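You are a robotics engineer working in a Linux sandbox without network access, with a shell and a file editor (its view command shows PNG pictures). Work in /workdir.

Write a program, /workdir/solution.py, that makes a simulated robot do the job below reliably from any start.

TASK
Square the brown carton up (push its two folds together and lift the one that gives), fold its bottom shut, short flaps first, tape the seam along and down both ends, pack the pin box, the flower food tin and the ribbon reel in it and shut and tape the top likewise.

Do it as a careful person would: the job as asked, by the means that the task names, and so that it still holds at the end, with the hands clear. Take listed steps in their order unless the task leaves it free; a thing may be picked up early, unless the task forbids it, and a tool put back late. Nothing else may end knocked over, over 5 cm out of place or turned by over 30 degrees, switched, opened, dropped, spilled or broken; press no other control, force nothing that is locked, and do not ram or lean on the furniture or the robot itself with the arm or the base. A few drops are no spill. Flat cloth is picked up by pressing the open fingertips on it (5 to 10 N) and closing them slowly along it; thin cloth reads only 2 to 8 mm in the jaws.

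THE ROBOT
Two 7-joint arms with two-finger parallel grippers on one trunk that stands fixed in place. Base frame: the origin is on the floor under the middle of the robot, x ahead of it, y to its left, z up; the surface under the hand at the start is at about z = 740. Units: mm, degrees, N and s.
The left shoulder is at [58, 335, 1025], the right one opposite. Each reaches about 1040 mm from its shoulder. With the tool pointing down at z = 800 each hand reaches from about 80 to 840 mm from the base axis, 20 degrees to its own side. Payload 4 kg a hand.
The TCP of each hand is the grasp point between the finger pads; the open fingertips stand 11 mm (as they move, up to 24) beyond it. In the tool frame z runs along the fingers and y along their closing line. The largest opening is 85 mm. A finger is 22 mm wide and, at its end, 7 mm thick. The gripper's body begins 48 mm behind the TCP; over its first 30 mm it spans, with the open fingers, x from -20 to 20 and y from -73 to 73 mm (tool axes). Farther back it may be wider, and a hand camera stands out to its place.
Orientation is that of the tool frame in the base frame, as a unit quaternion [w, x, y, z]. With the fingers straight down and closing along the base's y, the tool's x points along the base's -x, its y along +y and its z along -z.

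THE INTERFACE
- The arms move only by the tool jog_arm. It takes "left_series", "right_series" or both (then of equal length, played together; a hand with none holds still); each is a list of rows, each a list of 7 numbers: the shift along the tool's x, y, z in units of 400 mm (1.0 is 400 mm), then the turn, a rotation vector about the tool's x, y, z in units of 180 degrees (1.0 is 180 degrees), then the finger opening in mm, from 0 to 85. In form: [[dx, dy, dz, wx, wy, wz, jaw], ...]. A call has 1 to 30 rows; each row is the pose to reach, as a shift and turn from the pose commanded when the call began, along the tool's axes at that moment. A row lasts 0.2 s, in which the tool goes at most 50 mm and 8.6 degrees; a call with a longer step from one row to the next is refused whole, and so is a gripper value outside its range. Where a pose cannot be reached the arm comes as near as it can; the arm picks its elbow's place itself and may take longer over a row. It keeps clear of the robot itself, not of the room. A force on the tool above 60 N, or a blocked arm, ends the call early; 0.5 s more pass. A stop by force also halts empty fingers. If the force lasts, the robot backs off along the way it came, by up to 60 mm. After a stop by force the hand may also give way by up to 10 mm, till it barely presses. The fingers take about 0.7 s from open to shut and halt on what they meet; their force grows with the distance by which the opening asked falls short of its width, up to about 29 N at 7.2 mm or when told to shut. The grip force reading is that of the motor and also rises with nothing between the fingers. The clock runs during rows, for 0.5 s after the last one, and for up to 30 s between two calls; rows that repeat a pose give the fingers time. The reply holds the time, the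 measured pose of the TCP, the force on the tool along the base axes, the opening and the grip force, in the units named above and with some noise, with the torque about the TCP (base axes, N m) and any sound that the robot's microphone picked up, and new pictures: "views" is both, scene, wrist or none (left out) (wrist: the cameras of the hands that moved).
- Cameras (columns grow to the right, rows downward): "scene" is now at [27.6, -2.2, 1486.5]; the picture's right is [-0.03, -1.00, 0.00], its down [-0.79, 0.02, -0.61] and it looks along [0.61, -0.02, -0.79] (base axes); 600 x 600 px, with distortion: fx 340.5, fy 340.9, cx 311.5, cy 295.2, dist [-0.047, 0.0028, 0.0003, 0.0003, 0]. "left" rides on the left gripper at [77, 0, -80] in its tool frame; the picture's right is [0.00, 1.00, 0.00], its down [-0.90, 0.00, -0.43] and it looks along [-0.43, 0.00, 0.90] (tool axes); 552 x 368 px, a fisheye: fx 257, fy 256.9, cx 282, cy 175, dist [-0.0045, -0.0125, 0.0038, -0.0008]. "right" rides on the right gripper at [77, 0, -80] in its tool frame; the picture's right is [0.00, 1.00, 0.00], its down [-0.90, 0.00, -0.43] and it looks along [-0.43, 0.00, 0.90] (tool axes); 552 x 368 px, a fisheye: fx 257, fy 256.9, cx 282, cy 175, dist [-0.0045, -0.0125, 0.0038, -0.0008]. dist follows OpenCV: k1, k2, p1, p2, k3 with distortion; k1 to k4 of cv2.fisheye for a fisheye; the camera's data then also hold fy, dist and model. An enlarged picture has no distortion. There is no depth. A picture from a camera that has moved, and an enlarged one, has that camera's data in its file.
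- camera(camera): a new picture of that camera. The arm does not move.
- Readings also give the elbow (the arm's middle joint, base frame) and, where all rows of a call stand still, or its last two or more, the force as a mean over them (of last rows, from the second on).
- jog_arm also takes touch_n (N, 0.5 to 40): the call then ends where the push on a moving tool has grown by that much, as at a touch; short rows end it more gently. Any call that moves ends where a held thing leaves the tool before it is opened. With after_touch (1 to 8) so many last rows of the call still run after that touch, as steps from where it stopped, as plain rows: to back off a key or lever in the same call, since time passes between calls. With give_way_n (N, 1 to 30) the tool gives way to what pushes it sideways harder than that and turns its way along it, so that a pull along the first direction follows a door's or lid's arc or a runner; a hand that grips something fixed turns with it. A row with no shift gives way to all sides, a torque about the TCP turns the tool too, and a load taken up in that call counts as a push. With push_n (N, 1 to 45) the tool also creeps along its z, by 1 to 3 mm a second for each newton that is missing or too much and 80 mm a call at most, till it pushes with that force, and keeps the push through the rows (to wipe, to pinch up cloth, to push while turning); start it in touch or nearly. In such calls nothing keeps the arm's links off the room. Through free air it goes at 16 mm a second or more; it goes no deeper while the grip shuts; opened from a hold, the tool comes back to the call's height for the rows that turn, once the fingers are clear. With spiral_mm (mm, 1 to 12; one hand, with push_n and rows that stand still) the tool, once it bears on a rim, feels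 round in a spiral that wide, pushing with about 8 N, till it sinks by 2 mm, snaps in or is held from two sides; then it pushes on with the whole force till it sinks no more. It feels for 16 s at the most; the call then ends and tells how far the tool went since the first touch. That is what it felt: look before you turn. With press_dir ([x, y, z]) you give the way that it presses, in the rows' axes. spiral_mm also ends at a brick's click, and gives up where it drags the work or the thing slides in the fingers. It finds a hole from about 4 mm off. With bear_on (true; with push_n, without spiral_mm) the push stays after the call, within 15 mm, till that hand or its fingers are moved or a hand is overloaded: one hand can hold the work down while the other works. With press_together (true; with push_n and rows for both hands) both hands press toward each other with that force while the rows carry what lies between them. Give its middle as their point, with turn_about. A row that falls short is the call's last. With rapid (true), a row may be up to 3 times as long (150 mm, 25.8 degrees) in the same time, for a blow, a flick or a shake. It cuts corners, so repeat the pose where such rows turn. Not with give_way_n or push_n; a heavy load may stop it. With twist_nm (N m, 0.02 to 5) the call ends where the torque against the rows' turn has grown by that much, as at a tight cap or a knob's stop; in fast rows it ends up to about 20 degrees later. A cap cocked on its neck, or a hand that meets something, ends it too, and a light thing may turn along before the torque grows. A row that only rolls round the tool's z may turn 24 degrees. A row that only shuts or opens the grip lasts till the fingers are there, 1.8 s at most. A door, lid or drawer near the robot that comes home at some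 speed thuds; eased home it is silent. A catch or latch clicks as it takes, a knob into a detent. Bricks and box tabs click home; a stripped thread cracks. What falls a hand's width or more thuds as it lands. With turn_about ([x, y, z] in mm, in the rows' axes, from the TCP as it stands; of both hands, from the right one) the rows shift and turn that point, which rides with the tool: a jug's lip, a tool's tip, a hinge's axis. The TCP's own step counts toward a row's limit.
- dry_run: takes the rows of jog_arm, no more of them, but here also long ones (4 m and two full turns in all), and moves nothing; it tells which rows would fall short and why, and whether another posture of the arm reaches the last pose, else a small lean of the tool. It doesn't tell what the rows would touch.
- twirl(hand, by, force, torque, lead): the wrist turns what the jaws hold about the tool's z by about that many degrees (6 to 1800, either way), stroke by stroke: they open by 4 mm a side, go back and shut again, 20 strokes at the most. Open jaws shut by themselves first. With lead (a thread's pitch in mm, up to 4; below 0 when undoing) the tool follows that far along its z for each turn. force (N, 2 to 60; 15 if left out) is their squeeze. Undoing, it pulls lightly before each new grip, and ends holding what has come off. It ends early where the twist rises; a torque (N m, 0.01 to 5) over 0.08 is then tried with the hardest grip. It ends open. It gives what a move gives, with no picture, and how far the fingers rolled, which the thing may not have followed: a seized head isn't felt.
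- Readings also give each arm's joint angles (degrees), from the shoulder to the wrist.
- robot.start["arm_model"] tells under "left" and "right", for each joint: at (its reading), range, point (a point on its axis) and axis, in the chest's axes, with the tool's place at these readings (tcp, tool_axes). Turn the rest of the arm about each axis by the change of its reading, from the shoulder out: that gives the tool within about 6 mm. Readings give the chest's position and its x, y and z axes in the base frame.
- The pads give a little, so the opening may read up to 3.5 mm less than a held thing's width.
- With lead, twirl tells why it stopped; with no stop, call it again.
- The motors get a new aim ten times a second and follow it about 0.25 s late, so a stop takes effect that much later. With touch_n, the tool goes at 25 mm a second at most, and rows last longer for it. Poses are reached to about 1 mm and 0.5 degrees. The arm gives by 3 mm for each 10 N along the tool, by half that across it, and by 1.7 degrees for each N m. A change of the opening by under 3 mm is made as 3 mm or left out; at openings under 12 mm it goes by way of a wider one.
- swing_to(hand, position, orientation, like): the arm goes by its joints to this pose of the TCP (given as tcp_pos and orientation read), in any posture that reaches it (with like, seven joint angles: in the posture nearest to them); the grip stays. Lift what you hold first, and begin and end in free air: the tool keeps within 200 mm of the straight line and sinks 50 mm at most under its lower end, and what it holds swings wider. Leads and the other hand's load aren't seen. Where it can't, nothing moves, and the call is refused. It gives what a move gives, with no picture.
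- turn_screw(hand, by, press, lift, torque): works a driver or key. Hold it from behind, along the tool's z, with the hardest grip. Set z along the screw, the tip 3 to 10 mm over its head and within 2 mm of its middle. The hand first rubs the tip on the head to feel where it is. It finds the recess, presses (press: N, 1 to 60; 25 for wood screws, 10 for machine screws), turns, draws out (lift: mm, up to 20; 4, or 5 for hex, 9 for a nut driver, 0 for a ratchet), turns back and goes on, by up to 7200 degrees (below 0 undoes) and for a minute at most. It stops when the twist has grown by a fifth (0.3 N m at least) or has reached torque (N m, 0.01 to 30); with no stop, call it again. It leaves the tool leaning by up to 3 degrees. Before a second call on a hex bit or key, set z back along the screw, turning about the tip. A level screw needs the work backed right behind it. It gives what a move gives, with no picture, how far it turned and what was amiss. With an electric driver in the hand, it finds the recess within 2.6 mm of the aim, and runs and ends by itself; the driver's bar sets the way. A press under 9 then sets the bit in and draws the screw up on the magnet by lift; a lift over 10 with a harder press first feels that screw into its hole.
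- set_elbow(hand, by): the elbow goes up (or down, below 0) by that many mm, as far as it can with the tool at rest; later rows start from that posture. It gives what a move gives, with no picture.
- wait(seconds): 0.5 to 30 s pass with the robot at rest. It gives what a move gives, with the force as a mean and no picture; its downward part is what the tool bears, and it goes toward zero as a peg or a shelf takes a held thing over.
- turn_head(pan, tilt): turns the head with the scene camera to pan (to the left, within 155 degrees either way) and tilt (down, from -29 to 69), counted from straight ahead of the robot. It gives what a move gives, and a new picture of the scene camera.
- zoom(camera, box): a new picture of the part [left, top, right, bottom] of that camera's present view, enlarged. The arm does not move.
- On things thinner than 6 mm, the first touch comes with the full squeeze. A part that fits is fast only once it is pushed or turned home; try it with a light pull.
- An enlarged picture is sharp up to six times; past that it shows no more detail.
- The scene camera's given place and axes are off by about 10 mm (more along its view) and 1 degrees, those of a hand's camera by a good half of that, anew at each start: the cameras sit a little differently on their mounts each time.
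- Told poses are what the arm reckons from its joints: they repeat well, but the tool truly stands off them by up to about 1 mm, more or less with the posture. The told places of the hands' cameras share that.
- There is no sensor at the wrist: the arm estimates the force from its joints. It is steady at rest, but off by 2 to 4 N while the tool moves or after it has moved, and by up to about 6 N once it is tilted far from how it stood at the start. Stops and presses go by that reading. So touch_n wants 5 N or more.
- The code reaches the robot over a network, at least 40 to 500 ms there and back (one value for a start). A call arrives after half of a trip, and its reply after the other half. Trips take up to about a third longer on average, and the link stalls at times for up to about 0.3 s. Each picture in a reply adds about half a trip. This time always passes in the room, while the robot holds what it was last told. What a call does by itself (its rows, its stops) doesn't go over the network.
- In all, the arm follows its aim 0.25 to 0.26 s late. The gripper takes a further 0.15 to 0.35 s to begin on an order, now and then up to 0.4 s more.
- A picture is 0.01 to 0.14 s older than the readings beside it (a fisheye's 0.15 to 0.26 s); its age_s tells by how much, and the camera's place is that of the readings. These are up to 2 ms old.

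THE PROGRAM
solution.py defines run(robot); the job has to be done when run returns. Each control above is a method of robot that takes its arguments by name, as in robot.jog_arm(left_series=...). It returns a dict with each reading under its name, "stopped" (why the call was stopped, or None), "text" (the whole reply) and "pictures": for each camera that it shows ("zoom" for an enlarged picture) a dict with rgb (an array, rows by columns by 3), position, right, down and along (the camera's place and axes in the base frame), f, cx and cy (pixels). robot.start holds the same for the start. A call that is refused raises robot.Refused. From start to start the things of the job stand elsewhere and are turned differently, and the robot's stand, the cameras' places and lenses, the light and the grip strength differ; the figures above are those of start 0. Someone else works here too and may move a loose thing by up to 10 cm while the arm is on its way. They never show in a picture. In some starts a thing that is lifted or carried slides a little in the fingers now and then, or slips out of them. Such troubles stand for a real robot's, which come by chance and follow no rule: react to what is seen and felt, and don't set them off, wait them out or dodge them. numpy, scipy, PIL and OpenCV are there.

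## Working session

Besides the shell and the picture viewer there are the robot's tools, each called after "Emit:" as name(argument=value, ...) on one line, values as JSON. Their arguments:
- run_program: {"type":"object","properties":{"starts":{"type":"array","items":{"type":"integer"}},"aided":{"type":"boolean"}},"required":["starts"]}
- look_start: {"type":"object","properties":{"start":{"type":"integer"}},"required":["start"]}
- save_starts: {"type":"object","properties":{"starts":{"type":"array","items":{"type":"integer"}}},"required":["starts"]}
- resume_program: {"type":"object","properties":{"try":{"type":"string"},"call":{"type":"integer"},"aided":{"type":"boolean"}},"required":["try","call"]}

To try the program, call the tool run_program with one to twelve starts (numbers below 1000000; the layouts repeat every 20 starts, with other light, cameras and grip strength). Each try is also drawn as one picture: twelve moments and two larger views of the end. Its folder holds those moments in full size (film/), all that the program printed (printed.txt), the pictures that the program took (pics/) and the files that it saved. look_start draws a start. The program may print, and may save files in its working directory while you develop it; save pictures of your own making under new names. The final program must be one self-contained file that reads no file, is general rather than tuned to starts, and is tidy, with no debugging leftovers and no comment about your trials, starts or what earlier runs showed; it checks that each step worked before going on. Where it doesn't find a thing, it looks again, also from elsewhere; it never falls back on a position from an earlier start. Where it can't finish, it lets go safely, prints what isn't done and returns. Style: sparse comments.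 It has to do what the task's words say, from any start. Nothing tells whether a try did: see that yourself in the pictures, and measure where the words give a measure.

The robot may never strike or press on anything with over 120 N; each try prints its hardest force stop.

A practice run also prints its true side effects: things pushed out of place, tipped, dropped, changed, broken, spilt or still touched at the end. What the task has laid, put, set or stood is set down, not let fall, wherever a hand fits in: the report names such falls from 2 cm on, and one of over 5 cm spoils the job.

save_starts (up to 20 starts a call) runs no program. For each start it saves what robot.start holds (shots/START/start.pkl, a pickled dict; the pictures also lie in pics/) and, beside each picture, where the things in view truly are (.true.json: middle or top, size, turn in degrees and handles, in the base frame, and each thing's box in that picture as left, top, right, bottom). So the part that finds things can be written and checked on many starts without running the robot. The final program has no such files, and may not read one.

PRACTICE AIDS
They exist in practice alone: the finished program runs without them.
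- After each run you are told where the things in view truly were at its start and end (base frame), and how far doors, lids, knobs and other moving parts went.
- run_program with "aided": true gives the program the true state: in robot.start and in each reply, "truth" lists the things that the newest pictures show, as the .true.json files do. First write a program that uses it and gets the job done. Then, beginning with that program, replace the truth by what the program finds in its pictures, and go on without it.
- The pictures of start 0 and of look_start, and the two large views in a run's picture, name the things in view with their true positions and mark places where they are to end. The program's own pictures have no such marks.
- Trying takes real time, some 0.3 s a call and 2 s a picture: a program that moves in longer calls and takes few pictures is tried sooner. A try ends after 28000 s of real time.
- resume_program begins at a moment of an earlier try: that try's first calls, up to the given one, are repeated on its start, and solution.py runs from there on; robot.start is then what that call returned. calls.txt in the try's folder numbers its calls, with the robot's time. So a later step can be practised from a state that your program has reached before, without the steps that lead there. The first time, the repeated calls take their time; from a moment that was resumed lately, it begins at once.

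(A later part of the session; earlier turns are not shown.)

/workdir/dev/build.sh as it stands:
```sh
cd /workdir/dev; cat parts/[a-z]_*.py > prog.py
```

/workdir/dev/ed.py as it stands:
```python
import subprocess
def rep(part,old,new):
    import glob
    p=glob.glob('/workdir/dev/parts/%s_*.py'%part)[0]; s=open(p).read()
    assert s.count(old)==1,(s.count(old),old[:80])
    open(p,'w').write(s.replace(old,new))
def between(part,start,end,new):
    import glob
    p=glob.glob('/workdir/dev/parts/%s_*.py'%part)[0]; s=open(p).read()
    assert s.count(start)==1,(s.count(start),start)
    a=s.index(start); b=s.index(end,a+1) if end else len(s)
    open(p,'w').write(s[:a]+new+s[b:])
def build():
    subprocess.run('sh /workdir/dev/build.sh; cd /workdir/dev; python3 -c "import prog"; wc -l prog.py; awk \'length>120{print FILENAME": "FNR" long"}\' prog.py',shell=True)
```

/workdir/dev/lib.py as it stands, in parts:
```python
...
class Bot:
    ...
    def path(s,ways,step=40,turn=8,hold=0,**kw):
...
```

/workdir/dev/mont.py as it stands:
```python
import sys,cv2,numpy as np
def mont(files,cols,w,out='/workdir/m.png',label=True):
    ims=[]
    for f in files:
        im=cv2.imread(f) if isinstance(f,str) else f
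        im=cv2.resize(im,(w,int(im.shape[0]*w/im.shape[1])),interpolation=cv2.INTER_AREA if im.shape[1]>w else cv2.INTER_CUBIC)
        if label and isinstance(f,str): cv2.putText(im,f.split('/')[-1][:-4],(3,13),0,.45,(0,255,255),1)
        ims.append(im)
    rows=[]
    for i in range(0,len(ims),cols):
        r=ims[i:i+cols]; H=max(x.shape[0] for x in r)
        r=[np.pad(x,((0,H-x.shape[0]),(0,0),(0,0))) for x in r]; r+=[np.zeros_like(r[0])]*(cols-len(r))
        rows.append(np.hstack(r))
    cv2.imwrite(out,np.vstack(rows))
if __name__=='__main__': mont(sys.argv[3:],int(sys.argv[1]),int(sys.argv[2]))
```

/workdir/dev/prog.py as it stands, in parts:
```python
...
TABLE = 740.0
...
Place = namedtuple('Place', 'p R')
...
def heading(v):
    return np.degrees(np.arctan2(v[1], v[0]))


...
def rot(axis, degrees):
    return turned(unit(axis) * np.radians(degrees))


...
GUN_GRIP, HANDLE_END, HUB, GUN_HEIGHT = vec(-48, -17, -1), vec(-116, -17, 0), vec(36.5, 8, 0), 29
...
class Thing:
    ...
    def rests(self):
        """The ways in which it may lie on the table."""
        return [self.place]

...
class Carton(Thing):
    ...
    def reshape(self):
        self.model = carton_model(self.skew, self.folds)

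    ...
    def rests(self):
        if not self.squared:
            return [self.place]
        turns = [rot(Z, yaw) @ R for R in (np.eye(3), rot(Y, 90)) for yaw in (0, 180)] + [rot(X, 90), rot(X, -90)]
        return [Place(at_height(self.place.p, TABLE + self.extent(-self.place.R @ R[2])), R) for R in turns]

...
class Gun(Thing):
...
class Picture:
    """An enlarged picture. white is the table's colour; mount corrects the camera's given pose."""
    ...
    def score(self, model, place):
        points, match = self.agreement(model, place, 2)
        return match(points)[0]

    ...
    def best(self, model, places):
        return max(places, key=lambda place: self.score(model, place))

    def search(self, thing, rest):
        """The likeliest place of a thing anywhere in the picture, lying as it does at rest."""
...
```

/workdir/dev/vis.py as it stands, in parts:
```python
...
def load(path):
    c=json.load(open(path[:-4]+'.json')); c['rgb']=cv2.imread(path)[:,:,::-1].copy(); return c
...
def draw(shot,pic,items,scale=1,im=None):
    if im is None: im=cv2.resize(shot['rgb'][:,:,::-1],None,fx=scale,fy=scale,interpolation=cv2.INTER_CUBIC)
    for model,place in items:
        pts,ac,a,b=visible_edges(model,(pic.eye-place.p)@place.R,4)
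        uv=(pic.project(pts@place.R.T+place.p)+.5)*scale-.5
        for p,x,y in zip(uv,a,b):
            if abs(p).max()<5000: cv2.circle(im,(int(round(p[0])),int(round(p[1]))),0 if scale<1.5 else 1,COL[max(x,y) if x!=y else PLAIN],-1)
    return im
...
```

Emit:
run_program(starts=[60,62,63,68,70,78,74,75,77], aided=true)

```text
start 60: the program ran to its end; ended at 941 s after 351 calls; force stops 0; side effects: none; picture: runs/067_start60/film.png
truly, at the start (base frame, mm): brown carton middle [439.0, -25.0, 742.0], turned -52.0 degrees; pin box middle [419.0, 228.0, 754.0], turned 4.0 degrees; brown carton inside top [404.0, -52.0, 813.0], turned -52.0 degrees; flower food tin middle [679.0, 79.0, 760.0], turned 15.0 degrees; ribbon reel middle [563.0, 179.0, 755.0], turned -91.0 degrees; brown carton back wall middle [525.0, -135.0, 751.0], turned to 178.0 degrees (shut 90.0, open 0.0); brown carton back bottom flap middle [457.0, -188.0, 751.0], turned to 0.0 degrees (shut 90.0, open 0.0); brown carton back top flap middle [593.0, -81.0, 751.0], turned to 0.0 degrees (shut 90.0, open 0.0); brown carton front bottom flap middle [371.0, -78.0, 742.0], turned to 0.0 degrees (shut 90.0, open 0.0); brown carton left wall middle [420.0, -1.0, 748.0], turned to 2.0 degrees (shut 90.0, open 0.0); brown carton left bottom flap middle [355.0, -52.0, 748.0], turned to 0.0 degrees (shut 90.0, open 0.0); brown carton front top flap middle [507.0, 29.0, 742.0], turned to 0.0 degrees (shut 90.0, open 0.0); brown carton left top flap middle [485.0, 50.0, 748.0], turned to 0.0 degrees (shut 90.0, open 0.0); red tape gun middle [548.0, -420.0, 769.0], turned 3.0 degrees; carton leaflet middle [883.0, -95.0, 873.0], turned -89.0 degrees
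truly, at the end (base frame, mm): brown carton middle [529.0, -204.0, 792.0], turned -169.0 degrees; pin box middle [455.0, -145.0, 761.0], turned 10.0 degrees; brown carton inside top [515.0, -134.0, 748.0], turned -169.0 degrees; flower food tin middle [523.0, -133.0, 765.0], turned 25.0 degrees; ribbon reel middle [583.0, -122.0, 762.0], turned -80.0 degrees; red tape gun middle [535.0, -422.0, 769.0], turned 4.0 degrees; orange napkin middle [424.0, -663.0, 760.0], its own corners [[451.0, -688.0, 745.0], [498.0, -729.0, 751.0], [360.0, -686.0, 753.0], [357.0, -595.0, 744.0]], 16% lying open; square dish middle [432.0, -660.0, 755.0], turned -90.0 degrees; brown carton front top flap middle [522.0, -169.0, 843.0], turned to 90.2 degrees (shut 90.0, open 0.0); brown carton right top flap middle [447.0, -145.0, 839.0], turned to 90.0 degrees (shut 90.0, open 0.0); brown carton right wall middle [412.0, -153.0, 792.0], turned to 87.3 degrees (shut 90.0, open 0.0); red rose middle [624.0, -615.0, 754.0], turned -63.0 degrees; brown carton back top flap middle [502.0, -99.0, 843.0], turned to 90.4 degrees (shut 90.0, open 0.0); brown carton left top flap middle [578.0, -124.0, 839.0], turned to 90.3 degrees (shut 90.0, open 0.0); taped posy middle [519.0, 676.0, 795.0], turned 90.0 degrees; brown carton front bottom flap middle [522.0, -169.0, 742.0], turned to 90.0 degrees (shut 90.0, open 0.0)
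truly, parts that move: brown carton back wall turns from 90 (shut) to 0 (open) degrees: 178 at the start, 45 to 178 on the way, 92.7 at the end; brown carton back bottom flap turns from 90 (shut) to 0 (open) degrees: 0 at the start, 0 to 90.4 on the way, 90 at the end; brown carton back top flap turns from 90 (shut) to 0 (open) degrees: 0 at the start, -0.8 to 90.4 on the way, 90.4 at the end; brown carton front bottom flap turns from 90 (shut) to 0 (open) degrees: 0 at the start, 0 to 90.3 on the way, 90 at the end; brown carton left wall turns from 90 (shut) to 0 (open) degrees: 2 at the start, 2 to 135 on the way, 87.3 at the end; brown carton left bottom flap turns from 90 (shut) to 0 (open) degrees: 0 at the start, 0 to 146.4 on the way, 89.7 at the end; brown carton front top flap turns from 90 (shut) to 0 (open) degrees: 0 at the start, -0.4 to 90.3 on the way, 90.2 at the end; brown carton left top flap turns from 90 (shut) to 0 (open) degrees: 0 at the start, 0 to 149.5 on the way, 90.3 at the end
== end t=941.0 real=1740

start 62: the program ran to its end; ended at 835 s after 362 calls; force stops 0; side effects: none; picture: runs/067_start62/film.png
truly, at the start (base frame, mm): brown carton middle [565.0, -100.0, 742.0], turned -99.0 degrees; pin box middle [640.0, 122.0, 754.0], turned 135.0 degrees; brown carton inside top [521.0, -94.0, 813.0], turned -99.0 degrees; flower food tin middle [490.0, 106.0, 760.0], turned -126.0 degrees; ribbon reel middle [401.0, 127.0, 755.0], turned 130.0 degrees; brown carton back wall middle [544.0, -239.0, 751.0], turned to 178.0 degrees (shut 90.0, open 0.0); brown carton back bottom flap middle [459.0, -226.0, 751.0], turned to 0.0 degrees (shut 90.0, open 0.0); brown carton front bottom flap middle [480.0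, -88.0, 742.0], turned to 0.0 degrees (shut 90.0, open 0.0); brown carton back top flap middle [630.0, -252.0, 751.0], turned to 0.0 degrees (shut 90.0, open 0.0); brown carton left bottom flap middle [488.0, -58.0, 748.0], turned to 0.0 degrees (shut 90.0, open 0.0); brown carton left wall middle [570.0, -71.0, 748.0], turned to 2.0 degrees (shut 90.0, open 0.0); brown carton front top flap middle [650.0, -113.0, 742.0], turned to 0.0 degrees (shut 90.0, open 0.0); brown carton left top flap middle [651.0, -83.0, 748.0], turned to 0.0 degrees (shut 90.0, open 0.0); carton leaflet middle [836.0, -218.0, 873.0], turned -86.0 degrees; red tape gun middle [535.0, -480.0, 769.0], turned 8.0 degrees
truly, at the end (base frame, mm): brown carton middle [528.0, -205.0, 792.0], turned -171.0 degrees; pin box middle [455.0, -145.0, 761.0], turned -169.0 degrees; brown carton inside top [516.0, -134.0, 748.0], turned -171.0 degrees; flower food tin middle [523.0, -132.0, 765.0], turned -117.0 degrees; ribbon reel middle [583.0, -122.0, 762.0], turned 140.0 degrees; red tape gun middle [527.0, -481.0, 769.0], turned 7.0 degrees; brown carton front top flap middle [522.0, -170.0, 843.0], turned to 90.3 degrees (shut 90.0, open 0.0); brown carton right top flap middle [447.0, -144.0, 839.0], turned to 90.9 degrees (shut 90.0, open 0.0); orange napkin middle [424.0, -713.0, 760.0], its own corners [[450.0, -739.0, 745.0], [498.0, -779.0, 751.0], [360.0, -737.0, 753.0], [356.0, -645.0, 744.0]], 16% lying open; taped posy middle [519.0, 625.0, 795.0], turned 90.0 degrees; square dish middle [432.0, -710.0, 755.0], turned -90.0 degrees; brown carton right wall middle [412.0, -151.0, 792.0], turned to 87.3 degrees (shut 90.0, open 0.0); short dinner candle middle [587.0, 625.0, 810.0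], turned 90.0 degrees; brown carton back top flap middle [504.0, -100.0, 843.0], turned to 90.4 degrees (shut 90.0, open 0.0); brown carton left top flap middle [578.0, -125.0, 839.0], turned to 90.3 degrees (shut 90.0, open 0.0); red rose middle [624.0, -666.0, 754.0], turned -63.0 degrees
truly, parts that move: brown carton back wall turns from 90 (shut) to 0 (open) degrees: 178 at the start, 45 to 178 on the way, 92.7 at the end; brown carton back bottom flap turns from 90 (shut) to 0 (open) degrees: 0 at the start, 0 to 90.4 on the way, 90 at the end; brown carton front bottom flap turns from 90 (shut) to 0 (open) degrees: 0 at the start, -0.1 to 90.4 on the way, 90 at the end; brown carton back top flap turns from 90 (shut) to 0 (open) degrees: 0 at the start, -0.8 to 90.4 on the way, 90.4 at the end; brown carton left bottom flap turns from 90 (shut) to 0 (open) degrees: 0 at the start, 0 to 147.6 on the way, 89.7 at the end; brown carton left wall turns from 90 (shut) to 0 (open) degrees: 2 at the start, 2 to 135 on the way, 87.3 at the end; brown carton front top flap turns from 90 (shut) to 0 (open) degrees: 0 at the start, -0.2 to 90.4 on the way, 90.3 at the end; brown carton left top flap turns from 90 (shut) to 0 (open) degrees: 0 at the start, 0 to 149.4 on the way, 90.3 at the end
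Trying to pack the ribbon reel: the fingers met the ribbon reel
== end t=834.6 real=1499

start 63: the program ran to its end; ended at 726 s after 277 calls; force stops 0; side effects: none; picture: runs/067_start63/film.png
truly, at the start (base frame, mm): pin box middle [744.0, 79.0, 754.0], turned 94.0 degrees; brown carton inside top [593.0, -104.0, 813.0], turned -137.0 degrees; flower food tin middle [567.0, 114.0, 760.0], turned 166.0 degrees; ribbon reel middle [423.0, 131.0, 755.0], turned 137.0 degrees; brown carton back wall middle [521.0, -232.0, 751.0], turned to 178.0 degrees (shut 90.0, open 0.0); brown carton back bottom flap middle [462.0, -169.0, 751.0], turned to 0.0 degrees (shut 90.0, open 0.0); brown carton right bottom flap middle [443.0, -193.0, 744.0], turned to -0.0 degrees (shut 90.0, open 0.0); brown carton back top flap middle [580.0, -295.0, 751.0], turned to 0.0 degrees (shut 90.0, open 0.0); brown carton front bottom flap middle [564.0, -74.0, 742.0], turned to 0.0 degrees (shut 90.0, open 0.0); brown carton left wall middle [645.0, -116.0, 748.0], turned to 2.0 degrees (shut 90.0, open 0.0); brown carton front top flap middle [682.0, -200.0, 742.0], turned to 0.0 degrees (shut 90.0, open 0.0); brown carton left bottom flap middle [589.0, -56.0, 748.0], turned to 0.0 degrees (shut 90.0, open 0.0); brown carton left top flap middle [701.0, -176.0, 748.0], turned to 0.0 degrees (shut 90.0, open 0.0); red tape gun middle [676.0, -522.0, 769.0], turned -1.0 degrees; taped posy middle [569.0, 575.0, 795.0], turned 90.0 degrees; carton leaflet middle [883.0, -216.0, 873.0], turned -93.0 degrees
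truly, at the end (base frame, mm): brown carton middle [519.0, -208.0, 861.0], turned 10.0 degrees; pin box middle [744.0, 79.0, 754.0], turned 94.0 degrees; brown carton inside top [507.0, -137.0, 906.0], turned 10.0 degrees; flower food tin middle [567.0, 114.0, 760.0], turned 166.0 degrees; ribbon reel middle [423.0, 131.0, 755.0], turned 137.0 degrees; red tape gun middle [493.0, -316.0, 789.0], turned -179.0 degrees; brown carton front bottom flap middle [515.0, -183.0, 937.0], turned to 46.1 degrees (shut 90.0, open 0.0); brown carton left bottom flap middle [445.0, -150.0, 909.0], turned to 89.0 degrees (shut 90.0, open 0.0); brown carton left wall middle [409.0, -154.0, 861.0], turned to 87.2 degrees (shut 90.0, open 0.0); taped posy middle [569.0, 575.0, 795.0], turned 90.0 degrees; brown carton front top flap middle [519.0, -208.0, 775.0], turned to 0.3 degrees (shut 90.0, open 0.0); brown carton back bottom flap middle [505.0, -90.0, 937.0], turned to 44.8 degrees (shut 90.0, open 0.0); brown carton right bottom flap middle [575.0, -124.0, 907.0], turned to 91.9 degrees (shut 90.0, open 0.0); short dinner candle middle [637.0, 575.0, 810.0], turned 90.0 degrees; brown carton left top flap middle [409.0, -154.0, 779.0], turned to 0.0 degrees (shut 90.0, open 0.0); orange napkin middle [474.0, -763.0, 760.0], its own corners [[500.0, -789.0, 745.0], [548.0, -829.0, 751.0], [410.0, -787.0, 753.0], [406.0, -695.0, 744.0]], 16% lying open
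truly, parts that move: brown carton back wall turns from 90 (shut) to 0 (open) degrees: 178 at the start, 45 to 178 on the way, 92.8 at the end; brown carton back bottom flap turns from 90 (shut) to 0 (open) degrees: 0 at the start, 0 to 88.4 on the way, 44.8 at the end; brown carton right bottom flap turns from 90 (shut) to 0 (open) degrees: -0 at the start, -0 to 152.5 on the way, 91.9 at the end; brown carton back top flap turns from 90 (shut) to 0 (open) degrees: 0 at the start, 0 to 0.5 on the way, 0.4 at the end; brown carton front bottom flap turns from 90 (shut) to 0 (open) degrees: 0 at the start, 0 to 90.3 on the way, 46.1 at the end; brown carton left wall turns from 90 (shut) to 0 (open) degrees: 2 at the start, 2 to 135 on the way, 87.2 at the end; brown carton front top flap turns from 90 (shut) to 0 (open) degrees: 0 at the start, 0 to 0.7 on the way, 0.3 at the end; brown carton left bottom flap turns from 90 (shut) to 0 (open) degrees: 0 at the start, 0 to 145 on the way, 89 at the end
Trying to square the carton up: the folds are not between the hands
Trying to tape the bottom: it slipped out of the fingers
Trying to tape the bottom: the tape gun is not where it was
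Trying to tape the bottom: the tape gun is not where it was
Trying to tape the bottom: the tape gun is not where it was
Trying to tape the bottom: the tape gun is not where it was
Trying to tape the bottom: the tape gun is not where it was
Not done: step 6 tape the bottom

start 68: the program ran to its end; ended at 797 s after 344 calls; force stops 0; side effects: none; picture: runs/067_start68/film.png
truly, at the start (base frame, mm): brown carton middle [493.0, -128.0, 742.0], turned -101.0 degrees; pin box middle [662.0, 96.0, 754.0], turned 66.0 degrees; brown carton inside top [449.0, -120.0, 813.0], turned -101.0 degrees; flower food tin middle [534.0, 107.0, 760.0], turned -9.0 degrees; ribbon reel middle [679.0, -22.0, 755.0], turned -111.0 degrees; brown carton back wall middle [468.0, -265.0, 751.0], turned to 178.0 degrees (shut 90.0, open 0.0); brown carton back bottom flap middle [383.0, -250.0, 751.0], turned to 0.0 degrees (shut 90.0, open 0.0); brown carton back top flap middle [553.0, -281.0, 751.0], turned to 0.0 degrees (shut 90.0, open 0.0); red tape gun middle [566.0, -491.0, 769.0], turned 24.0 degrees; brown carton front bottom flap middle [408.0, -112.0, 742.0], turned to 0.0 degrees (shut 90.0, open 0.0); brown carton left wall middle [499.0, -98.0, 748.0], turned to 2.0 degrees (shut 90.0, open 0.0); brown carton front top flap middle [578.0, -143.0, 742.0], turned to 0.0 degrees (shut 90.0, open 0.0); brown carton left bottom flap middle [418.0, -83.0, 748.0], turned to 0.0 degrees (shut 90.0, open 0.0); brown carton left top flap middle [580.0, -113.0, 748.0], turned to 0.0 degrees (shut 90.0, open 0.0); taped posy middle [569.0, 576.0, 795.0], turned 90.0 degrees; short dinner candle middle [637.0, 575.0, 810.0], turned 90.0 degrees
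truly, at the end (base frame, mm): brown carton middle [529.0, -205.0, 792.0], turned -168.0 degrees; pin box middle [455.0, -148.0, 761.0], turned 11.0 degrees; brown carton inside top [515.0, -135.0, 748.0], turned -168.0 degrees; flower food tin middle [521.0, -134.0, 765.0], turned 3.0 degrees; ribbon reel middle [581.0, -121.0, 762.0], turned -10.0 degrees; red tape gun middle [551.0, -502.0, 769.0], turned 25.0 degrees; brown carton front top flap middle [522.0, -170.0, 843.0], turned to 90.2 degrees (shut 90.0, open 0.0); taped posy middle [569.0, 576.0, 795.0], turned 90.0 degrees; brown carton right top flap middle [447.0, -147.0, 839.0], turned to 90.0 degrees (shut 90.0, open 0.0); short dinner candle middle [637.0, 575.0, 810.0], turned 90.0 degrees; brown carton right wall middle [412.0, -156.0, 792.0], turned to 87.3 degrees (shut 90.0, open 0.0); brown carton back top flap middle [501.0, -101.0, 843.0], turned to 90.3 degrees (shut 90.0, open 0.0); orange napkin middle [474.0, -763.0, 760.0], its own corners [[501.0, -788.0, 745.0], [548.0, -829.0, 751.0], [410.0, -786.0, 753.0], [407.0, -695.0, 744.0]], 16% lying open; brown carton left top flap middle [577.0, -123.0, 839.0], turned to 90.2 degrees (shut 90.0, open 0.0); square dish middle [482.0, -760.0, 755.0], turned -90.0 degrees; candle holder block middle [637.0, 575.0, 755.0], turned -90.0 degrees
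truly, parts that move: brown carton back wall turns from 90 (shut) to 0 (open) degrees: 178 at the start, 45 to 178 on the way, 92.7 at the end; brown carton back bottom flap turns from 90 (shut) to 0 (open) degrees: 0 at the start, 0 to 90.4 on the way, 90 at the end; brown carton back top flap turns from 90 (shut) to 0 (open) degrees: 0 at the start, -0.5 to 90.4 on the way, 90.3 at the end; brown carton front bottom flap turns from 90 (shut) to 0 (open) degrees: 0 at the start, 0 to 90.4 on the way, 90 at the end; brown carton left wall turns from 90 (shut) to 0 (open) degrees: 2 at the start, 2 to 135 on the way, 87.3 at the end; brown carton front top flap turns from 90 (shut) to 0 (open) degrees: 0 at the start, -0.1 to 90.3 on the way, 90.2 at the end; brown carton left bottom flap turns from 90 (shut) to 0 (open) degrees: 0 at the start, 0 to 145.8 on the way, 89.7 at the end; brown carton left top flap turns from 90 (shut) to 0 (open) degrees: 0 at the start, 0 to 149.5 on the way, 90.2 at the end
== end t=797.3 real=1488

start 70: the program ran to its end; ended at 941 s after 351 calls; force stops 0; side effects: none; picture: runs/067_start70/film.png
truly, at the start (base frame, mm): pin box middle [689.0, 220.0, 754.0], turned -55.0 degrees; brown carton inside top [494.0, 37.0, 813.0], turned -118.0 degrees; flower food tin middle [578.0, 237.0, 760.0], turned -160.0 degrees; ribbon reel middle [433.0, 223.0, 755.0], turned 64.0 degrees; brown carton back wall middle [468.0, -108.0, 751.0], turned to 178.0 degrees (shut 90.0, open 0.0); brown carton back bottom flap middle [392.0, -68.0, 751.0], turned to 0.0 degrees (shut 90.0, open 0.0); brown carton back top flap middle [545.0, -148.0, 751.0], turned to 0.0 degrees (shut 90.0, open 0.0); brown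 carton left bottom flap middle [474.0, 81.0, 748.0], turned to 0.0 degrees (shut 90.0, open 0.0); brown carton front bottom flap middle [457.0, 56.0, 742.0], turned to 0.0 degrees (shut 90.0, open 0.0); brown carton left wall middle [547.0, 43.0, 748.0], turned to 2.0 degrees (shut 90.0, open 0.0); brown carton front top flap middle [610.0, -24.0, 742.0], turned to 0.0 degrees (shut 90.0, open 0.0); brown carton left top flap middle [620.0, 5.0, 748.0], turned to 0.0 degrees (shut 90.0, open 0.0)
truly, at the end (base frame, mm): brown carton middle [528.0, -205.0, 792.0], turned -170.0 degrees; pin box middle [455.0, -145.0, 761.0], turned 12.0 degrees; brown carton inside top [516.0, -134.0, 748.0], turned -170.0 degrees; flower food tin middle [523.0, -133.0, 765.0], turned -150.0 degrees; ribbon reel middle [582.0, -122.0, 762.0], turned 59.0 degrees; red tape gun middle [501.0, -441.0, 769.0], turned -13.0 degrees; orange napkin middle [424.0, -663.0, 760.0], its own corners [[450.0, -689.0, 745.0], [498.0, -729.0, 751.0], [360.0, -687.0, 753.0], [356.0, -595.0, 744.0]], 16% lying open; square dish middle [432.0, -660.0, 755.0], turned -90.0 degrees; brown carton front top flap middle [522.0, -170.0, 843.0], turned to 90.2 degrees (shut 90.0, open 0.0); brown carton right top flap middle [447.0, -145.0, 839.0], turned to 90.0 degrees (shut 90.0, open 0.0); brown carton right wall middle [412.0, -152.0, 792.0], turned to 87.3 degrees (shut 90.0, open 0.0); red rose middle [624.0, -616.0, 754.0], turned -63.0 degrees; brown carton back top flap middle [503.0, -100.0, 843.0], turned to 90.4 degrees (shut 90.0, open 0.0); brown carton left top flap middle [578.0, -125.0, 839.0], turned to 90.2 degrees (shut 90.0, open 0.0); taped posy middle [519.0, 675.0, 795.0], turned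 90.0 degrees; brown carton front bottom flap middle [522.0, -170.0, 742.0], turned to 90.0 degrees (shut 90.0, open 0.0)
truly, parts that move: brown carton back wall turns from 90 (shut) to 0 (open) degrees: 178 at the start, 45 to 178 on the way, 92.7 at the end; brown carton back bottom flap turns from 90 (shut) to 0 (open) degrees: 0 at the start, 0 to 90.4 on the way, 90 at the end; brown carton back top flap turns from 90 (shut) to 0 (open) degrees: 0 at the start, -0.8 to 90.4 on the way, 90.4 at the end; brown carton left bottom flap turns from 90 (shut) to 0 (open) degrees: 0 at the start, 0 to 148.2 on the way, 89.7 at the end; brown carton front bottom flap turns from 90 (shut) to 0 (open) degrees: 0 at the start, 0 to 90.3 on the way, 90 at the end; brown carton left wall turns from 90 (shut) to 0 (open) degrees: 2 at the start, 2 to 135 on the way, 87.3 at the end; brown carton front top flap turns from 90 (shut) to 0 (open) degrees: 0 at the start, -0.2 to 90.3 on the way, 90.2 at the end; brown carton left top flap turns from 90 (shut) to 0 (open) degrees: 0 at the start, 0 to 148.7 on the way, 90.2 at the end
== end t=941.0 real=1617

start 78: the program ran to its end; ended at 854 s after 360 calls; force stops 0; side effects: none; picture: runs/067_start78/film.png
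truly, at the start (base frame, mm): pin box middle [608.0, 184.0, 754.0], turned 132.0 degrees; brown carton inside top [597.0, -17.0, 813.0], turned -114.0 degrees; flower food tin middle [789.0, 249.0, 760.0], turned -75.0 degrees; ribbon reel middle [436.0, 92.0, 755.0], turned -175.0 degrees; brown carton back bottom flap middle [502.0, -127.0, 751.0], turned to 0.0 degrees (shut 90.0, open 0.0); brown carton back wall middle [580.0, -163.0, 751.0], turned to 178.0 degrees (shut 90.0, open 0.0); brown carton back top flap middle [659.0, -199.0, 751.0], turned to 0.0 degrees (shut 90.0, open 0.0); brown carton front bottom flap middle [559.0, 0.0, 742.0], turned to 0.0 degrees (shut 90.0, open 0.0); brown carton left bottom flap middle [575.0, 26.0, 748.0], turned to 0.0 degrees (shut 90.0, open 0.0); brown carton left wall middle [650.0, -8.0, 748.0], turned to 2.0 degrees (shut 90.0, open 0.0); brown carton front top flap middle [717.0, -71.0, 742.0], turned to 0.0 degrees (shut 90.0, open 0.0); brown carton left top flap middle [725.0, -42.0, 748.0], turned to 0.0 degrees (shut 90.0, open 0.0); red tape gun middle [586.0, -401.0, 769.0], turned 1.0 degrees; carton leaflet middle [887.0, -76.0, 873.0], turned -96.0 degrees
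truly, at the end (base frame, mm): brown carton middle [527.0, -206.0, 792.0], turned -170.0 degrees; pin box middle [455.0, -147.0, 761.0], turned -170.0 degrees; brown carton inside top [515.0, -135.0, 748.0], turned -170.0 degrees; flower food tin middle [524.0, -135.0, 765.0], turned -66.0 degrees; ribbon reel middle [579.0, -125.0, 762.0], turned -165.0 degrees; red tape gun middle [585.0, -388.0, 769.0], turned -1.0 degrees; orange napkin middle [474.0, -663.0, 760.0], its own corners [[501.0, -688.0, 745.0], [548.0, -729.0, 751.0], [410.0, -686.0, 753.0], [407.0, -595.0, 744.0]], 16% lying open; brown carton front top flap middle [521.0, -171.0, 843.0], turned to 90.3 degrees (shut 90.0, open 0.0); square dish middle [482.0, -660.0, 755.0], turned -90.0 degrees; brown carton right top flap middle [446.0, -145.0, 839.0], turned to 90.0 degrees (shut 90.0, open 0.0); brown carton right wall middle [411.0, -153.0, 792.0], turned to 87.2 degrees (shut 90.0, open 0.0); brown carton back top flap middle [502.0, -101.0, 843.0], turned to 90.3 degrees (shut 90.0, open 0.0); brown carton left top flap middle [577.0, -126.0, 839.0], turned to 90.2 degrees (shut 90.0, open 0.0); brown carton front bottom flap middle [521.0, -171.0, 742.0], turned to 90.0 degrees (shut 90.0, open 0.0); taped posy middle [569.0, 676.0, 795.0], turned 90.0 degrees
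truly, parts that move: brown carton back bottom flap turns from 90 (shut) to 0 (open) degrees: 0 at the start, 0 to 90.4 on the way, 90 at the end; brown carton back wall turns from 90 (shut) to 0 (open) degrees: 178 at the start, 45 to 178 on the way, 92.8 at the end; brown carton back top flap turns from 90 (shut) to 0 (open) degrees: 0 at the start, -0.6 to 90.4 on the way, 90.3 at the end; brown carton front bottom flap turns from 90 (shut) to 0 (open) degrees: 0 at the start, -0.1 to 90.4 on the way, 90 at the end; brown carton left bottom flap turns from 90 (shut) to 0 (open) degrees: 0 at the start, 0 to 153.9 on the way, 89.7 at the end; brown carton left wall turns from 90 (shut) to 0 (open) degrees: 2 at the start, 2 to 135 on the way, 87.2 at the end; brown carton front top flap turns from 90 (shut) to 0 (open) degrees: 0 at the start, -0.2 to 90.3 on the way, 90.3 at the end; brown carton left top flap turns from 90 (shut) to 0 (open) degrees: 0 at the start, 0 to 148.4 on the way, 90.2 at the end
== end t=854.3 real=1599

start 74: the program ran to its end; ended at 872 s after 391 calls; force stops 0; side effects: none; picture: runs/067_start74/film.png
truly, at the start (base frame, mm): brown carton middle [574.0, -55.0, 742.0], turned -91.0 degrees; pin box middle [685.0, 227.0, 754.0], turned -97.0 degrees; brown carton inside top [529.0, -55.0, 813.0], turned -91.0 degrees; flower food tin middle [493.0, 144.0, 760.0], turned 115.0 degrees; ribbon reel middle [661.0, 112.0, 755.0], turned 152.0 degrees; brown carton back bottom flap middle [485.0, -194.0, 751.0], turned to 0.0 degrees (shut 90.0, open 0.0); brown carton front bottom flap middle [487.0, -54.0, 742.0], turned to 0.0 degrees (shut 90.0, open 0.0); brown carton left bottom flap middle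 [492.0, -24.0, 748.0], turned to 0.0 degrees (shut 90.0, open 0.0); brown carton back wall middle [572.0, -195.0, 751.0], turned to 178.0 degrees (shut 90.0, open 0.0); brown carton left wall middle [574.0, -25.0, 748.0], turned to 2.0 degrees (shut 90.0, open 0.0); brown carton back top flap middle [658.0, -197.0, 751.0], turned to 0.0 degrees (shut 90.0, open 0.0); brown carton left top flap middle [657.0, -27.0, 748.0], turned to 0.0 degrees (shut 90.0, open 0.0); brown carton front top flap middle [660.0, -57.0, 742.0], turned to 0.0 degrees (shut 90.0, open 0.0); red tape gun middle [572.0, -439.0, 769.0], turned 20.0 degrees
truly, at the end (base frame, mm): brown carton middle [529.0, -205.0, 792.0], turned -171.0 degrees; pin box middle [457.0, -144.0, 761.0], turned -171.0 degrees; brown carton inside top [518.0, -134.0, 748.0], turned -171.0 degrees; flower food tin middle [525.0, -133.0, 765.0], turned 125.0 degrees; ribbon reel middle [584.0, -123.0, 762.0], turned 161.0 degrees; red tape gun middle [567.0, -418.0, 769.0], turned 16.0 degrees; orange napkin middle [424.0, -663.0, 760.0], its own corners [[450.0, -689.0, 745.0], [498.0, -729.0, 751.0], [360.0, -687.0, 753.0], [356.0, -595.0, 744.0]], 16% lying open; square dish middle [432.0, -660.0, 755.0], turned -90.0 degrees; brown carton front top flap middle [524.0, -170.0, 843.0], turned to 90.3 degrees (shut 90.0, open 0.0); brown carton right top flap middle [449.0, -144.0, 839.0], turned to 90.3 degrees (shut 90.0, open 0.0); brown carton right wall middle [414.0, -151.0, 792.0], turned to 87.3 degrees (shut 90.0, open 0.0); red rose middle [624.0, -616.0, 754.0], turned -63.0 degrees; brown carton back top flap middle [505.0, -100.0, 843.0], turned to 90.4 degrees (shut 90.0, open 0.0); brown carton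 left top flap middle [580.0, -125.0, 839.0], turned to 90.2 degrees (shut 90.0, open 0.0); taped posy middle [519.0, 675.0, 795.0], turned 90.0 degrees; brown carton front bottom flap middle [524.0, -170.0, 742.0], turned to 90.0 degrees (shut 90.0, open 0.0)
truly, parts that move: brown carton back bottom flap turns from 90 (shut) to 0 (open) degrees: 0 at the start, 0 to 90.4 on the way, 90 at the end; brown carton front bottom flap turns from 90 (shut) to 0 (open) degrees: 0 at the start, 0 to 90.4 on the way, 90 at the end; brown carton left bottom flap turns from 90 (shut) to 0 (open) degrees: 0 at the start, 0 to 150.9 on the way, 89.7 at the end; brown carton back wall turns from 90 (shut) to 0 (open) degrees: 178 at the start, 45 to 178 on the way, 92.7 at the end; brown carton left wall turns from 90 (shut) to 0 (open) degrees: 2 at the start, 2 to 135 on the way, 87.3 at the end; brown carton back top flap turns from 90 (shut) to 0 (open) degrees: 0 at the start, -0.7 to 90.4 on the way, 90.4 at the end; brown carton left top flap turns from 90 (shut) to 0 (open) degrees: 0 at the start, 0 to 149.4 on the way, 90.2 at the end; brown carton front top flap turns from 90 (shut) to 0 (open) degrees: 0 at the start, -0.3 to 90.4 on the way, 90.3 at the end
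Trying to pack the pin box: it slipped out of the fingers
== end t=872.4 real=1535

start 75: the program ran to its end; ended at 797 s after 349 calls; force stops 0; side effects: none; picture: runs/067_start75/film.png
truly, at the start (base frame, mm): brown carton middle [456.0, -83.0, 742.0], turned -81.0 degrees; pin box middle [534.0, 169.0, 754.0], turned -51.0 degrees; brown carton inside top [412.0, -90.0, 813.0], turned -81.0 degrees; flower food tin middle [437.0, 76.0, 760.0], turned 175.0 degrees; ribbon reel middle [377.0, 152.0, 755.0], turned -99.0 degrees; brown carton back wall middle [478.0, -221.0, 751.0], turned to 178.0 degrees (shut 90.0, open 0.0); brown carton back top flap middle [564.0, -207.0, 751.0], turned to 0.0 degrees (shut 90.0, open 0.0); brown carton back bottom flap middle [393.0, -235.0, 751.0], turned to 0.0 degrees (shut 90.0, open 0.0); brown carton front top flap middle [541.0, -69.0, 742.0], turned to 0.0 degrees (shut 90.0, open 0.0); brown carton left wall middle [451.0, -53.0, 748.0], turned to 2.0 degrees (shut 90.0, open 0.0); brown carton front bottom flap middle [371.0, -97.0, 742.0], turned to 0.0 degrees (shut 90.0, open 0.0); brown carton left top flap middle [532.0, -40.0, 748.0], turned to 0.0 degrees (shut 90.0, open 0.0); brown carton left bottom flap middle [369.0, -67.0, 748.0], turned to 0.0 degrees (shut 90.0, open 0.0); red tape gun middle [620.0, -481.0, 769.0], turned 2.0 degrees; carton leaflet middle [833.0, -41.0, 873.0], turned -96.0 degrees
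truly, at the end (base frame, mm): brown carton middle [527.0, -204.0, 792.0], turned -170.0 degrees; pin box middle [454.0, -144.0, 761.0], turned 10.0 degrees; brown carton inside top [515.0, -134.0, 748.0], turned -170.0 degrees; flower food tin middle [522.0, -132.0, 765.0], turned -176.0 degrees; ribbon reel middle [583.0, -123.0, 762.0], turned -104.0 degrees; red tape gun middle [611.0, -486.0, 769.0], turned 4.0 degrees; brown carton front top flap middle [521.0, -169.0, 843.0], turned to 90.2 degrees (shut 90.0, open 0.0); brown carton right top flap middle [446.0, -144.0, 839.0], turned to 90.0 degrees (shut 90.0, open 0.0); orange napkin middle [424.0, -713.0, 760.0], its own corners [[451.0, -738.0, 745.0], [498.0, -779.0, 751.0], [360.0, -736.0, 753.0], [357.0, -645.0, 744.0]], 16% lying open; taped posy middle [519.0, 626.0, 795.0], turned 90.0 degrees; square dish middle [432.0, -710.0, 755.0], turned -90.0 degrees; brown carton right wall middle [411.0, -151.0, 792.0], turned to 87.3 degrees (shut 90.0, open 0.0); short dinner candle middle [587.0, 625.0, 810.0], turned 90.0 degrees; brown carton back top flap middle [502.0, -99.0, 843.0], turned to 90.3 degrees (shut 90.0, open 0.0); brown carton left top flap middle [577.0, -125.0, 839.0], turned to 90.2 degrees (shut 90.0, open 0.0); brown carton front bottom flap middle [521.0, -169.0, 742.0], turned to 90.0 degrees (shut 90.0, open 0.0)
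truly, parts that move: brown carton back wall turns from 90 (shut) to 0 (open) degrees: 178 at the start, 45 to 178 on the way, 92.7 at the end; brown carton back top flap turns from 90 (shut) to 0 (open) degrees: 0 at the start, -1.1 to 90.4 on the way, 90.3 at the end; brown carton back bottom flap turns from 90 (shut) to 0 (open) degrees: 0 at the start, 0 to 90.4 on the way, 90 at the end; brown carton front top flap turns from 90 (shut) to 0 (open) degrees: 0 at the start, 0 to 90.3 on the way, 90.2 at the end; brown carton left wall turns from 90 (shut) to 0 (open) degrees: 2 at the start, 2 to 135 on the way, 87.3 at the end; brown carton front bottom flap turns from 90 (shut) to 0 (open) degrees: 0 at the start, -0.1 to 90.4 on the way, 90 at the end; brown carton left top flap turns from 90 (shut) to 0 (open) degrees: 0 at the start, 0 to 149.5 on the way, 90.2 at the end; brown carton left bottom flap turns from 90 (shut) to 0 (open) degrees: 0 at the start, 0 to 155.3 on the way, 89.7 at the end
== end t=797.2 real=1532

start 77: the program ran to its end; ended at 853 s after 372 calls; force stops 0; side effects: none; picture: runs/067_start77/film.png
truly, at the start (base frame, mm): brown carton middle [499.0, -101.0, 742.0], turned -78.0 degrees; pin box middle [734.0, -28.0, 754.0], turned 145.0 degrees; brown carton inside top [456.0, -110.0, 813.0], turned -78.0 degrees; flower food tin middle [517.0, 142.0, 760.0], turned 13.0 degrees; ribbon reel middle [649.0, 195.0, 755.0], turned 54.0 degrees; brown carton back wall middle [528.0, -238.0, 751.0], turned to 178.0 degrees (shut 90.0, open 0.0); brown carton back top flap middle [613.0, -220.0, 751.0], turned to 0.0 degrees (shut 90.0, open 0.0); brown carton back bottom flap middle [444.0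, -256.0, 751.0], turned to 0.0 degrees (shut 90.0, open 0.0); red tape gun middle [659.0, -468.0, 769.0], turned 3.0 degrees; brown carton front top flap middle [584.0, -83.0, 742.0], turned to 0.0 degrees (shut 90.0, open 0.0); brown carton left wall middle [493.0, -71.0, 748.0], turned to 2.0 degrees (shut 90.0, open 0.0); brown carton front bottom flap middle [415.0, -119.0, 742.0], turned to 0.0 degrees (shut 90.0, open 0.0); brown carton left top flap middle [574.0, -54.0, 748.0], turned to 0.0 degrees (shut 90.0, open 0.0); brown carton left bottom flap middle [412.0, -89.0, 748.0], turned to 0.0 degrees (shut 90.0, open 0.0); carton leaflet middle [921.0, -122.0, 873.0], turned -84.0 degrees
truly, at the end (base frame, mm): brown carton middle [530.0, -204.0, 792.0], turned -170.0 degrees; pin box middle [458.0, -143.0, 761.0], turned 10.0 degrees; brown carton inside top [518.0, -133.0, 748.0], turned -170.0 degrees; flower food tin middle [526.0, -131.0, 765.0], turned 22.0 degrees; ribbon reel middle [585.0, -121.0, 762.0], turned 64.0 degrees; brown carton front top flap middle [524.0, -169.0, 843.0], turned to 90.2 degrees (shut 90.0, open 0.0); red tape gun middle [653.0, -470.0, 769.0], turned 4.0 degrees; brown carton right top flap middle [449.0, -144.0, 839.0], turned to 90.2 degrees (shut 90.0, open 0.0); orange napkin middle [474.0, -713.0, 760.0], its own corners [[501.0, -738.0, 745.0], [548.0, -779.0, 751.0], [410.0, -736.0, 753.0], [407.0, -645.0, 744.0]], 16% lying open; square dish middle [482.0, -710.0, 755.0], turned -90.0 degrees; taped posy middle [569.0, 626.0, 795.0], turned 90.0 degrees; brown carton right wall middle [415.0, -151.0, 792.0], turned to 87.3 degrees (shut 90.0, open 0.0); brown carton back top flap middle [506.0, -99.0,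 843.0], turned to 90.4 degrees (shut 90.0, open 0.0); brown carton left top flap middle [580.0, -124.0, 839.0], turned to 90.2 degrees (shut 90.0, open 0.0); short dinner candle middle [637.0, 625.0, 810.0], turned 90.0 degrees; brown carton front bottom flap middle [524.0, -169.0, 742.0], turned to 90.0 degrees (shut 90.0, open 0.0)
truly, parts that move: brown carton back wall turns from 90 (shut) to 0 (open) degrees: 178 at the start, 45 to 178 on the way, 92.7 at the end; brown carton back top flap turns from 90 (shut) to 0 (open) degrees: 0 at the start, -0.8 to 90.4 on the way, 90.4 at the end; brown carton back bottom flap turns from 90 (shut) to 0 (open) degrees: 0 at the start, 0 to 90.4 on the way, 90 at the end; brown carton front top flap turns from 90 (shut) to 0 (open) degrees: 0 at the start, -0.2 to 90.3 on the way, 90.2 at the end; brown carton left wall turns from 90 (shut) to 0 (open) degrees: 2 at the start, 2 to 135 on the way, 87.3 at the end; brown carton front bottom flap turns from 90 (shut) to 0 (open) degrees: 0 at the start, 0 to 90.4 on the way, 90 at the end; brown carton left top flap turns from 90 (shut) to 0 (open) degrees: 0 at the start, 0 to 149.5 on the way, 90.2 at the end; brown carton left bottom flap turns from 90 (shut) to 0 (open) degrees: 0 at the start, 0 to 152.1 on the way, 89.7 at the end
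== end t=853.4 real=1646
```

```bash
cd /workdir; grep -A14 "== 6" runs/067_start63/log.txt | cut -c1-190; grep -B5 -A1 -E "(take_gun|right_gun|set_down|ready_gun).*left the tool" runs/067_start63/moves.txt | sed -E 's/ q\[[^]]*\]//; s/: the held.*//' | cut -c1-170; grep -E "^==|true skew" runs/067_start78/log.txt | sed -E 's/.*skew ([0-9]+) ERR.*true skew ([0-9]+).*/\1:\2/; s/  t=.*//' | tr '\n' ' '; ls runs/067_start63/v*gun*
```

```text
== 6 tape the bottom  t=320.9 real=588
  [330] z33 1.56 tape gun [ 677.1 -521.8  769. ] yaw -0.8 ERR [1.1 0.2 0. ] 0.2 
   !! [356.6] ('it slipped out of the fingers',) @ attempt:1641 > tape:1497 > ready_gun:1486 > right_gun:1370 > move:620 > play:594
Trying to tape the bottom: it slipped out of the fingers
  [370] z35 1.30 carton [ 504.4 -137.   861.5] yaw 10.1 skew 86 ERR [-0.9  0.5  0.5] [ 0.  -0.   0.2] true skew 87 folds 46/91/44/89 0/?/?/0 
   !! [418.1] ('the tape gun is not to be seen',) @ attempt:1640 > take_stock:1630 > find:832
  [418] z39 1.60 pin box [743.6  78.4 754. ] yaw 94.6 ERR [-0.4 -0.6  0. ] 0.6 
  [418] z40 1.65 ribbon reel [422.5 130.4 755. ] yaw 0.0 ERR [-0.5 -0.6  0. ] 0.0 
  [418] z41 1.59 flower food tin [565.9 113.5 760. ] yaw 0.0 ERR [-1.1 -0.5  0. ] 0.0 
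   !! [434.9] ('the tape gun is not where it was',) @ attempt:1641 > tape:1496 > take_gun:1329 > grip_gun:1286 > approach:901 > locate:850
  [435] z45 -0.00 tape gun [ 677.1 -521.8  769. ] yaw -0.8 ERR [ 184.1 -205.8  -20. ] -1.8 tilt 90 FAILED
Trying to tape the bottom: the tape gun is not where it was
  [448] z47 1.30 carton [ 504.4 -137.   861.5] yaw 10.1 skew 86 ERR [-0.9  0.5  0.5] [ 0.  -0.   0.2] true skew 87 folds 46/91/44/89 0/?/?/0 
   resync left [ 0.1 -1.7 -0.1] [1.7 0.2] ['take_stock', 'find', 'fly']
   resync right [1.4 0.1 1.7] [2.2 0.3] ['take_stock', 'find', 'fly']
[342.8] tape:1496>take_gun:1331 | r16 [500 -342 883] F[-0.9 -2.1 -1.7] M[32 22 4] w22.0
[347.3] tape:1496>take_gun:1332 | r18 [500 -341 941] F[1. -0.7 -3. ] M[44 31 -11] w22.0
[349.4] ready_gun:1486>right_gun:1367 | r7 [500 -342 1055] F[1.5 -1.4 -2.4] M[-9 29 8] w22.0
[352.1] right_gun:1368>fly:634 | l9 [521 -159 1043] F[1.4 1.5 1.1] M[-4 22 -38] w0.0
[354.4] ready_gun:1486>right_gun:1369 | l4 [522 -289 973] F[-0.8 0.2 0. ] M[-2 11 -2] w0.0
[356.6] ready_gun:1486>right_gun:1370 | r18 [500 -341 1055] F[0.4 -2.3 1.4] M[-44 -1 -1] w0.0 !! heard: thud // stopped in row 9 (right hand)
[358.3] let_go:1598>grip:656 | l1 [522 -289 973] F[0.5 0.5 0.3] M[-12 5 -17] w0.0
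== 0 calibrate the camera == 1 find the things == 2 square the carton up 2:2 2:2 35:35 92:91 == 3 stand it bottom up 92:91 90:89 == 4 fold the short bottom flaps 90:89 90:88 90:88 == 5 fold the long bottom flaps 90:88 88:87 88:87 88:87 88:87 == 6 tape the bottom 88:87 88:87 88:87 == 7 turn it over 88:87 88:87 88:87 == 8 pack the pin box 88:87 == 9 pack the ribbon reel 88:87 == 10 pack the flower food tin 88:87 == 11 fold the short top flaps 88:87 88:87 88:87 88:87 88:87 == 12 fold the long top flaps 88:87 88:87 88:87 88:87 88:87 == 13 tape the top 88:87 88:87 88:87 == 14 take the hands away == end t=854.3 real=1599 runs/067_start63/v06_tape_gun.jpg
runs/067_start63/v18_tape_gun.jpg
runs/067_start63/v33_tape_gun.jpg
runs/067_start63/v45_tape_gun.jpg
runs/067_start63/v57_tape_gun.jpg
runs/067_start63/v69_tape_gun.jpg
runs/067_start63/v81_tape_gun.jpg
runs/067_start63/v93_tape_gun.jpg
```

```bash
cd /workdir; python3 - <<'EOF'
import sys; sys.path.insert(0,'dev')
import pickle,cv2,numpy as np
from mont import mont
ims=[]
for n in (34,35,38):
    d=pickle.load(open('runs/067_start63/z%02d.pkl'%n,'rb')); im=cv2.imdecode(d['shot']['rgb'],1)[:,:,::-1].copy(); ims.append(im); print(d['camera'],d['truth'].get('red tape gun'))
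mont(ims,3,480)
EOF
```

```text
scene {'name': 'red tape gun', 'centre': [493.0, -316.0, 789.0], 'size': [307.0, 125.0, 58.0], 'yaw': -179.0, 'tilt': 90, 'foot_top_z': [676.0, 903.0], 'handles': [[587.0, -315.0, 772.0]]}
scene {'name': 'red tape gun', 'centre': [493.0, -316.0, 789.0], 'size': [307.0, 125.0, 58.0], 'yaw': -179.0, 'tilt': 90, 'foot_top_z': [676.0, 903.0], 'handles': [[587.0, -315.0, 772.0]]}
right {'name': 'red tape gun', 'centre': [493.0, -316.0, 789.0], 'size': [307.0, 125.0, 58.0], 'yaw': -179.0, 'tilt': 90, 'foot_top_z': [676.0, 903.0], 'handles': [[587.0, -315.0, 772.0]]}
```

View /workdir/m.png

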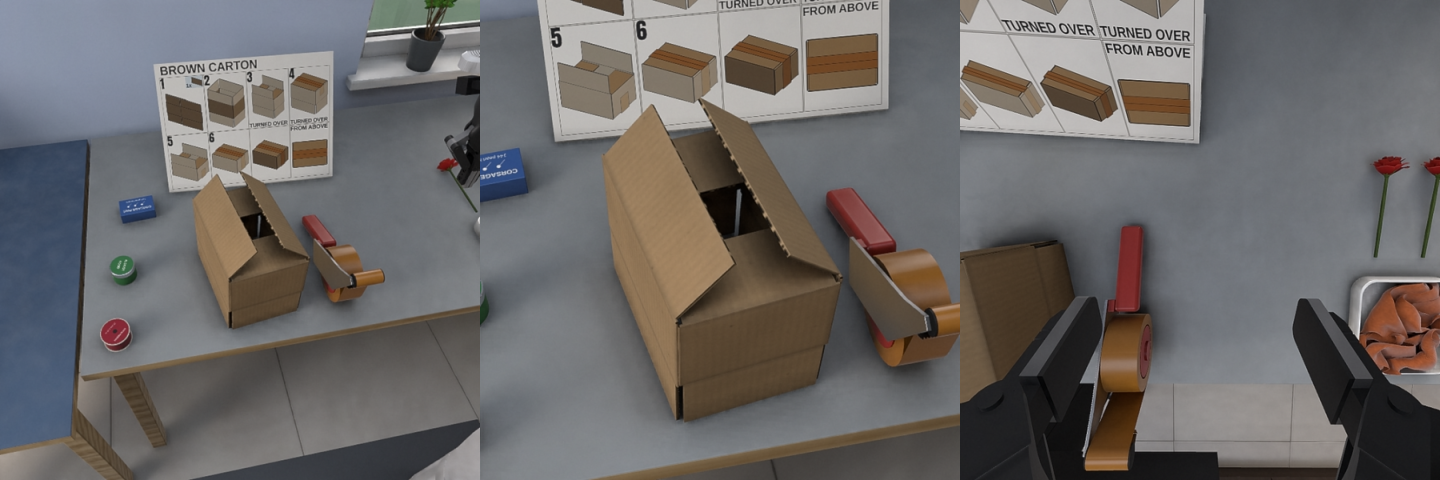

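```bash
cd /workdir/dev; python3 - <<'EOF'
from ed import *
between('b','''    def rests(self):
        return [Place(Z * (TABLE + GUN_HEIGHT)''','def leaflet','''    def rests(self):
        """On its side plate, on its other side, and on edge either way up."""
        return [Place(Z * (TABLE + height), rot(Y, pitch) @ rot(X, roll))
                for height, pitch, roll in ((GUN_HEIGHT, 0, 0), (27, -4, 180), (49, -21, -90), (45, -7, 90))]


''')
build()
EOF
cat > /tmp/t.py <<'EOF'
import sys,pickle,time,glob; sys.path.insert(0,'/workdir/dev')
from vis import *
from mont import mont
g=Gun()
for r in g.rests():
    pts=np.vstack([np.array(p.edges).reshape(-1,3) for p in g.model]); w=r.p+pts@r.R.T; print('low',(w[:,2].min()-TABLE).round(1),'ends',(w[w[:,0]<-100,2].min()-TABLE).round(1),(w[w[:,0]>0,2].min()-TABLE).round(1),'top',(w[:,2].max()-TABLE).round(1))
ims=[]
for run,n in (('067_start63',34),('067_start63',46),('066_start76',30),('067_start63',4)):
    st=pickle.load(open(glob.glob('/workdir/runs/%s/step_06*'%run)[0],'rb'))
    d=pickle.load(open('/workdir/runs/%s/z%02d.pkl'%(run,n),'rb')); s=d['shot']; s['rgb']=cv2.imdecode(s['rgb'],1)
    p=Picture(s,st['eyes']['white'],st['eyes']['mount']); t=d['truth'].get('red tape gun'); print(run,n,t and (t['centre'],t['yaw'],t['tilt']))
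    pl=[p.search(g,r) for r in g.rests()]
    for q in pl: print('  ',round(p.score(g.model,q),2),q.p.round(),round(heading(q.R[:,0])))
    ims.append(draw(s,p,[(g.model,p.best(g.model,pl))]))
mont(ims[:3],3,480)
EOF
python3 /tmp/t.py
```

```text
1670 prog.py
low 0.0 ends 13.0 0.0 top 54.0
low 1.5 ends 1.5 2.5 top 65.9
low 0.4 ends 2.4 0.4 top 158.8
low -0.2 ends -0.2 0.2 top 111.5
067_start63 34 ([493.0, -316.0, 789.0], -179.0, 90)
   0.24 [435. 152. 769.] -169
   0.32 [ 509. -327.  767.] -164
   0.62 [ 493. -317.  789.] -179
   0.35 [ 490. -315.  785.] -179
067_start63 46 ([493.0, -316.0, 789.0], -179.0, 90)
   0.25 [435. 152. 769.] -168
   0.31 [ 508. -327.  767.] -164
   0.62 [ 493. -317.  789.] -179
   0.35 [ 490. -315.  785.] -179
066_start76 30 ([516.0, -379.0, 769.0], 16.0, 0)
   1.15 [ 517. -379.  769.] 16
   0.59 [ 529. -414.  767.] 18
   0.35 [ 514. -383.  789.] 24
   0.35 [ 584. -341.  785.] -123
067_start63 4 ([676.0, -522.0, 769.0], -1.0, 0)
   1.16 [ 678. -522.  769.] -1
   0.4 [ 682. -525.  767.] 31
   0.38 [ 660. -512.  789.] 13
   0.32 [ 744. -495.  785.] -131
```

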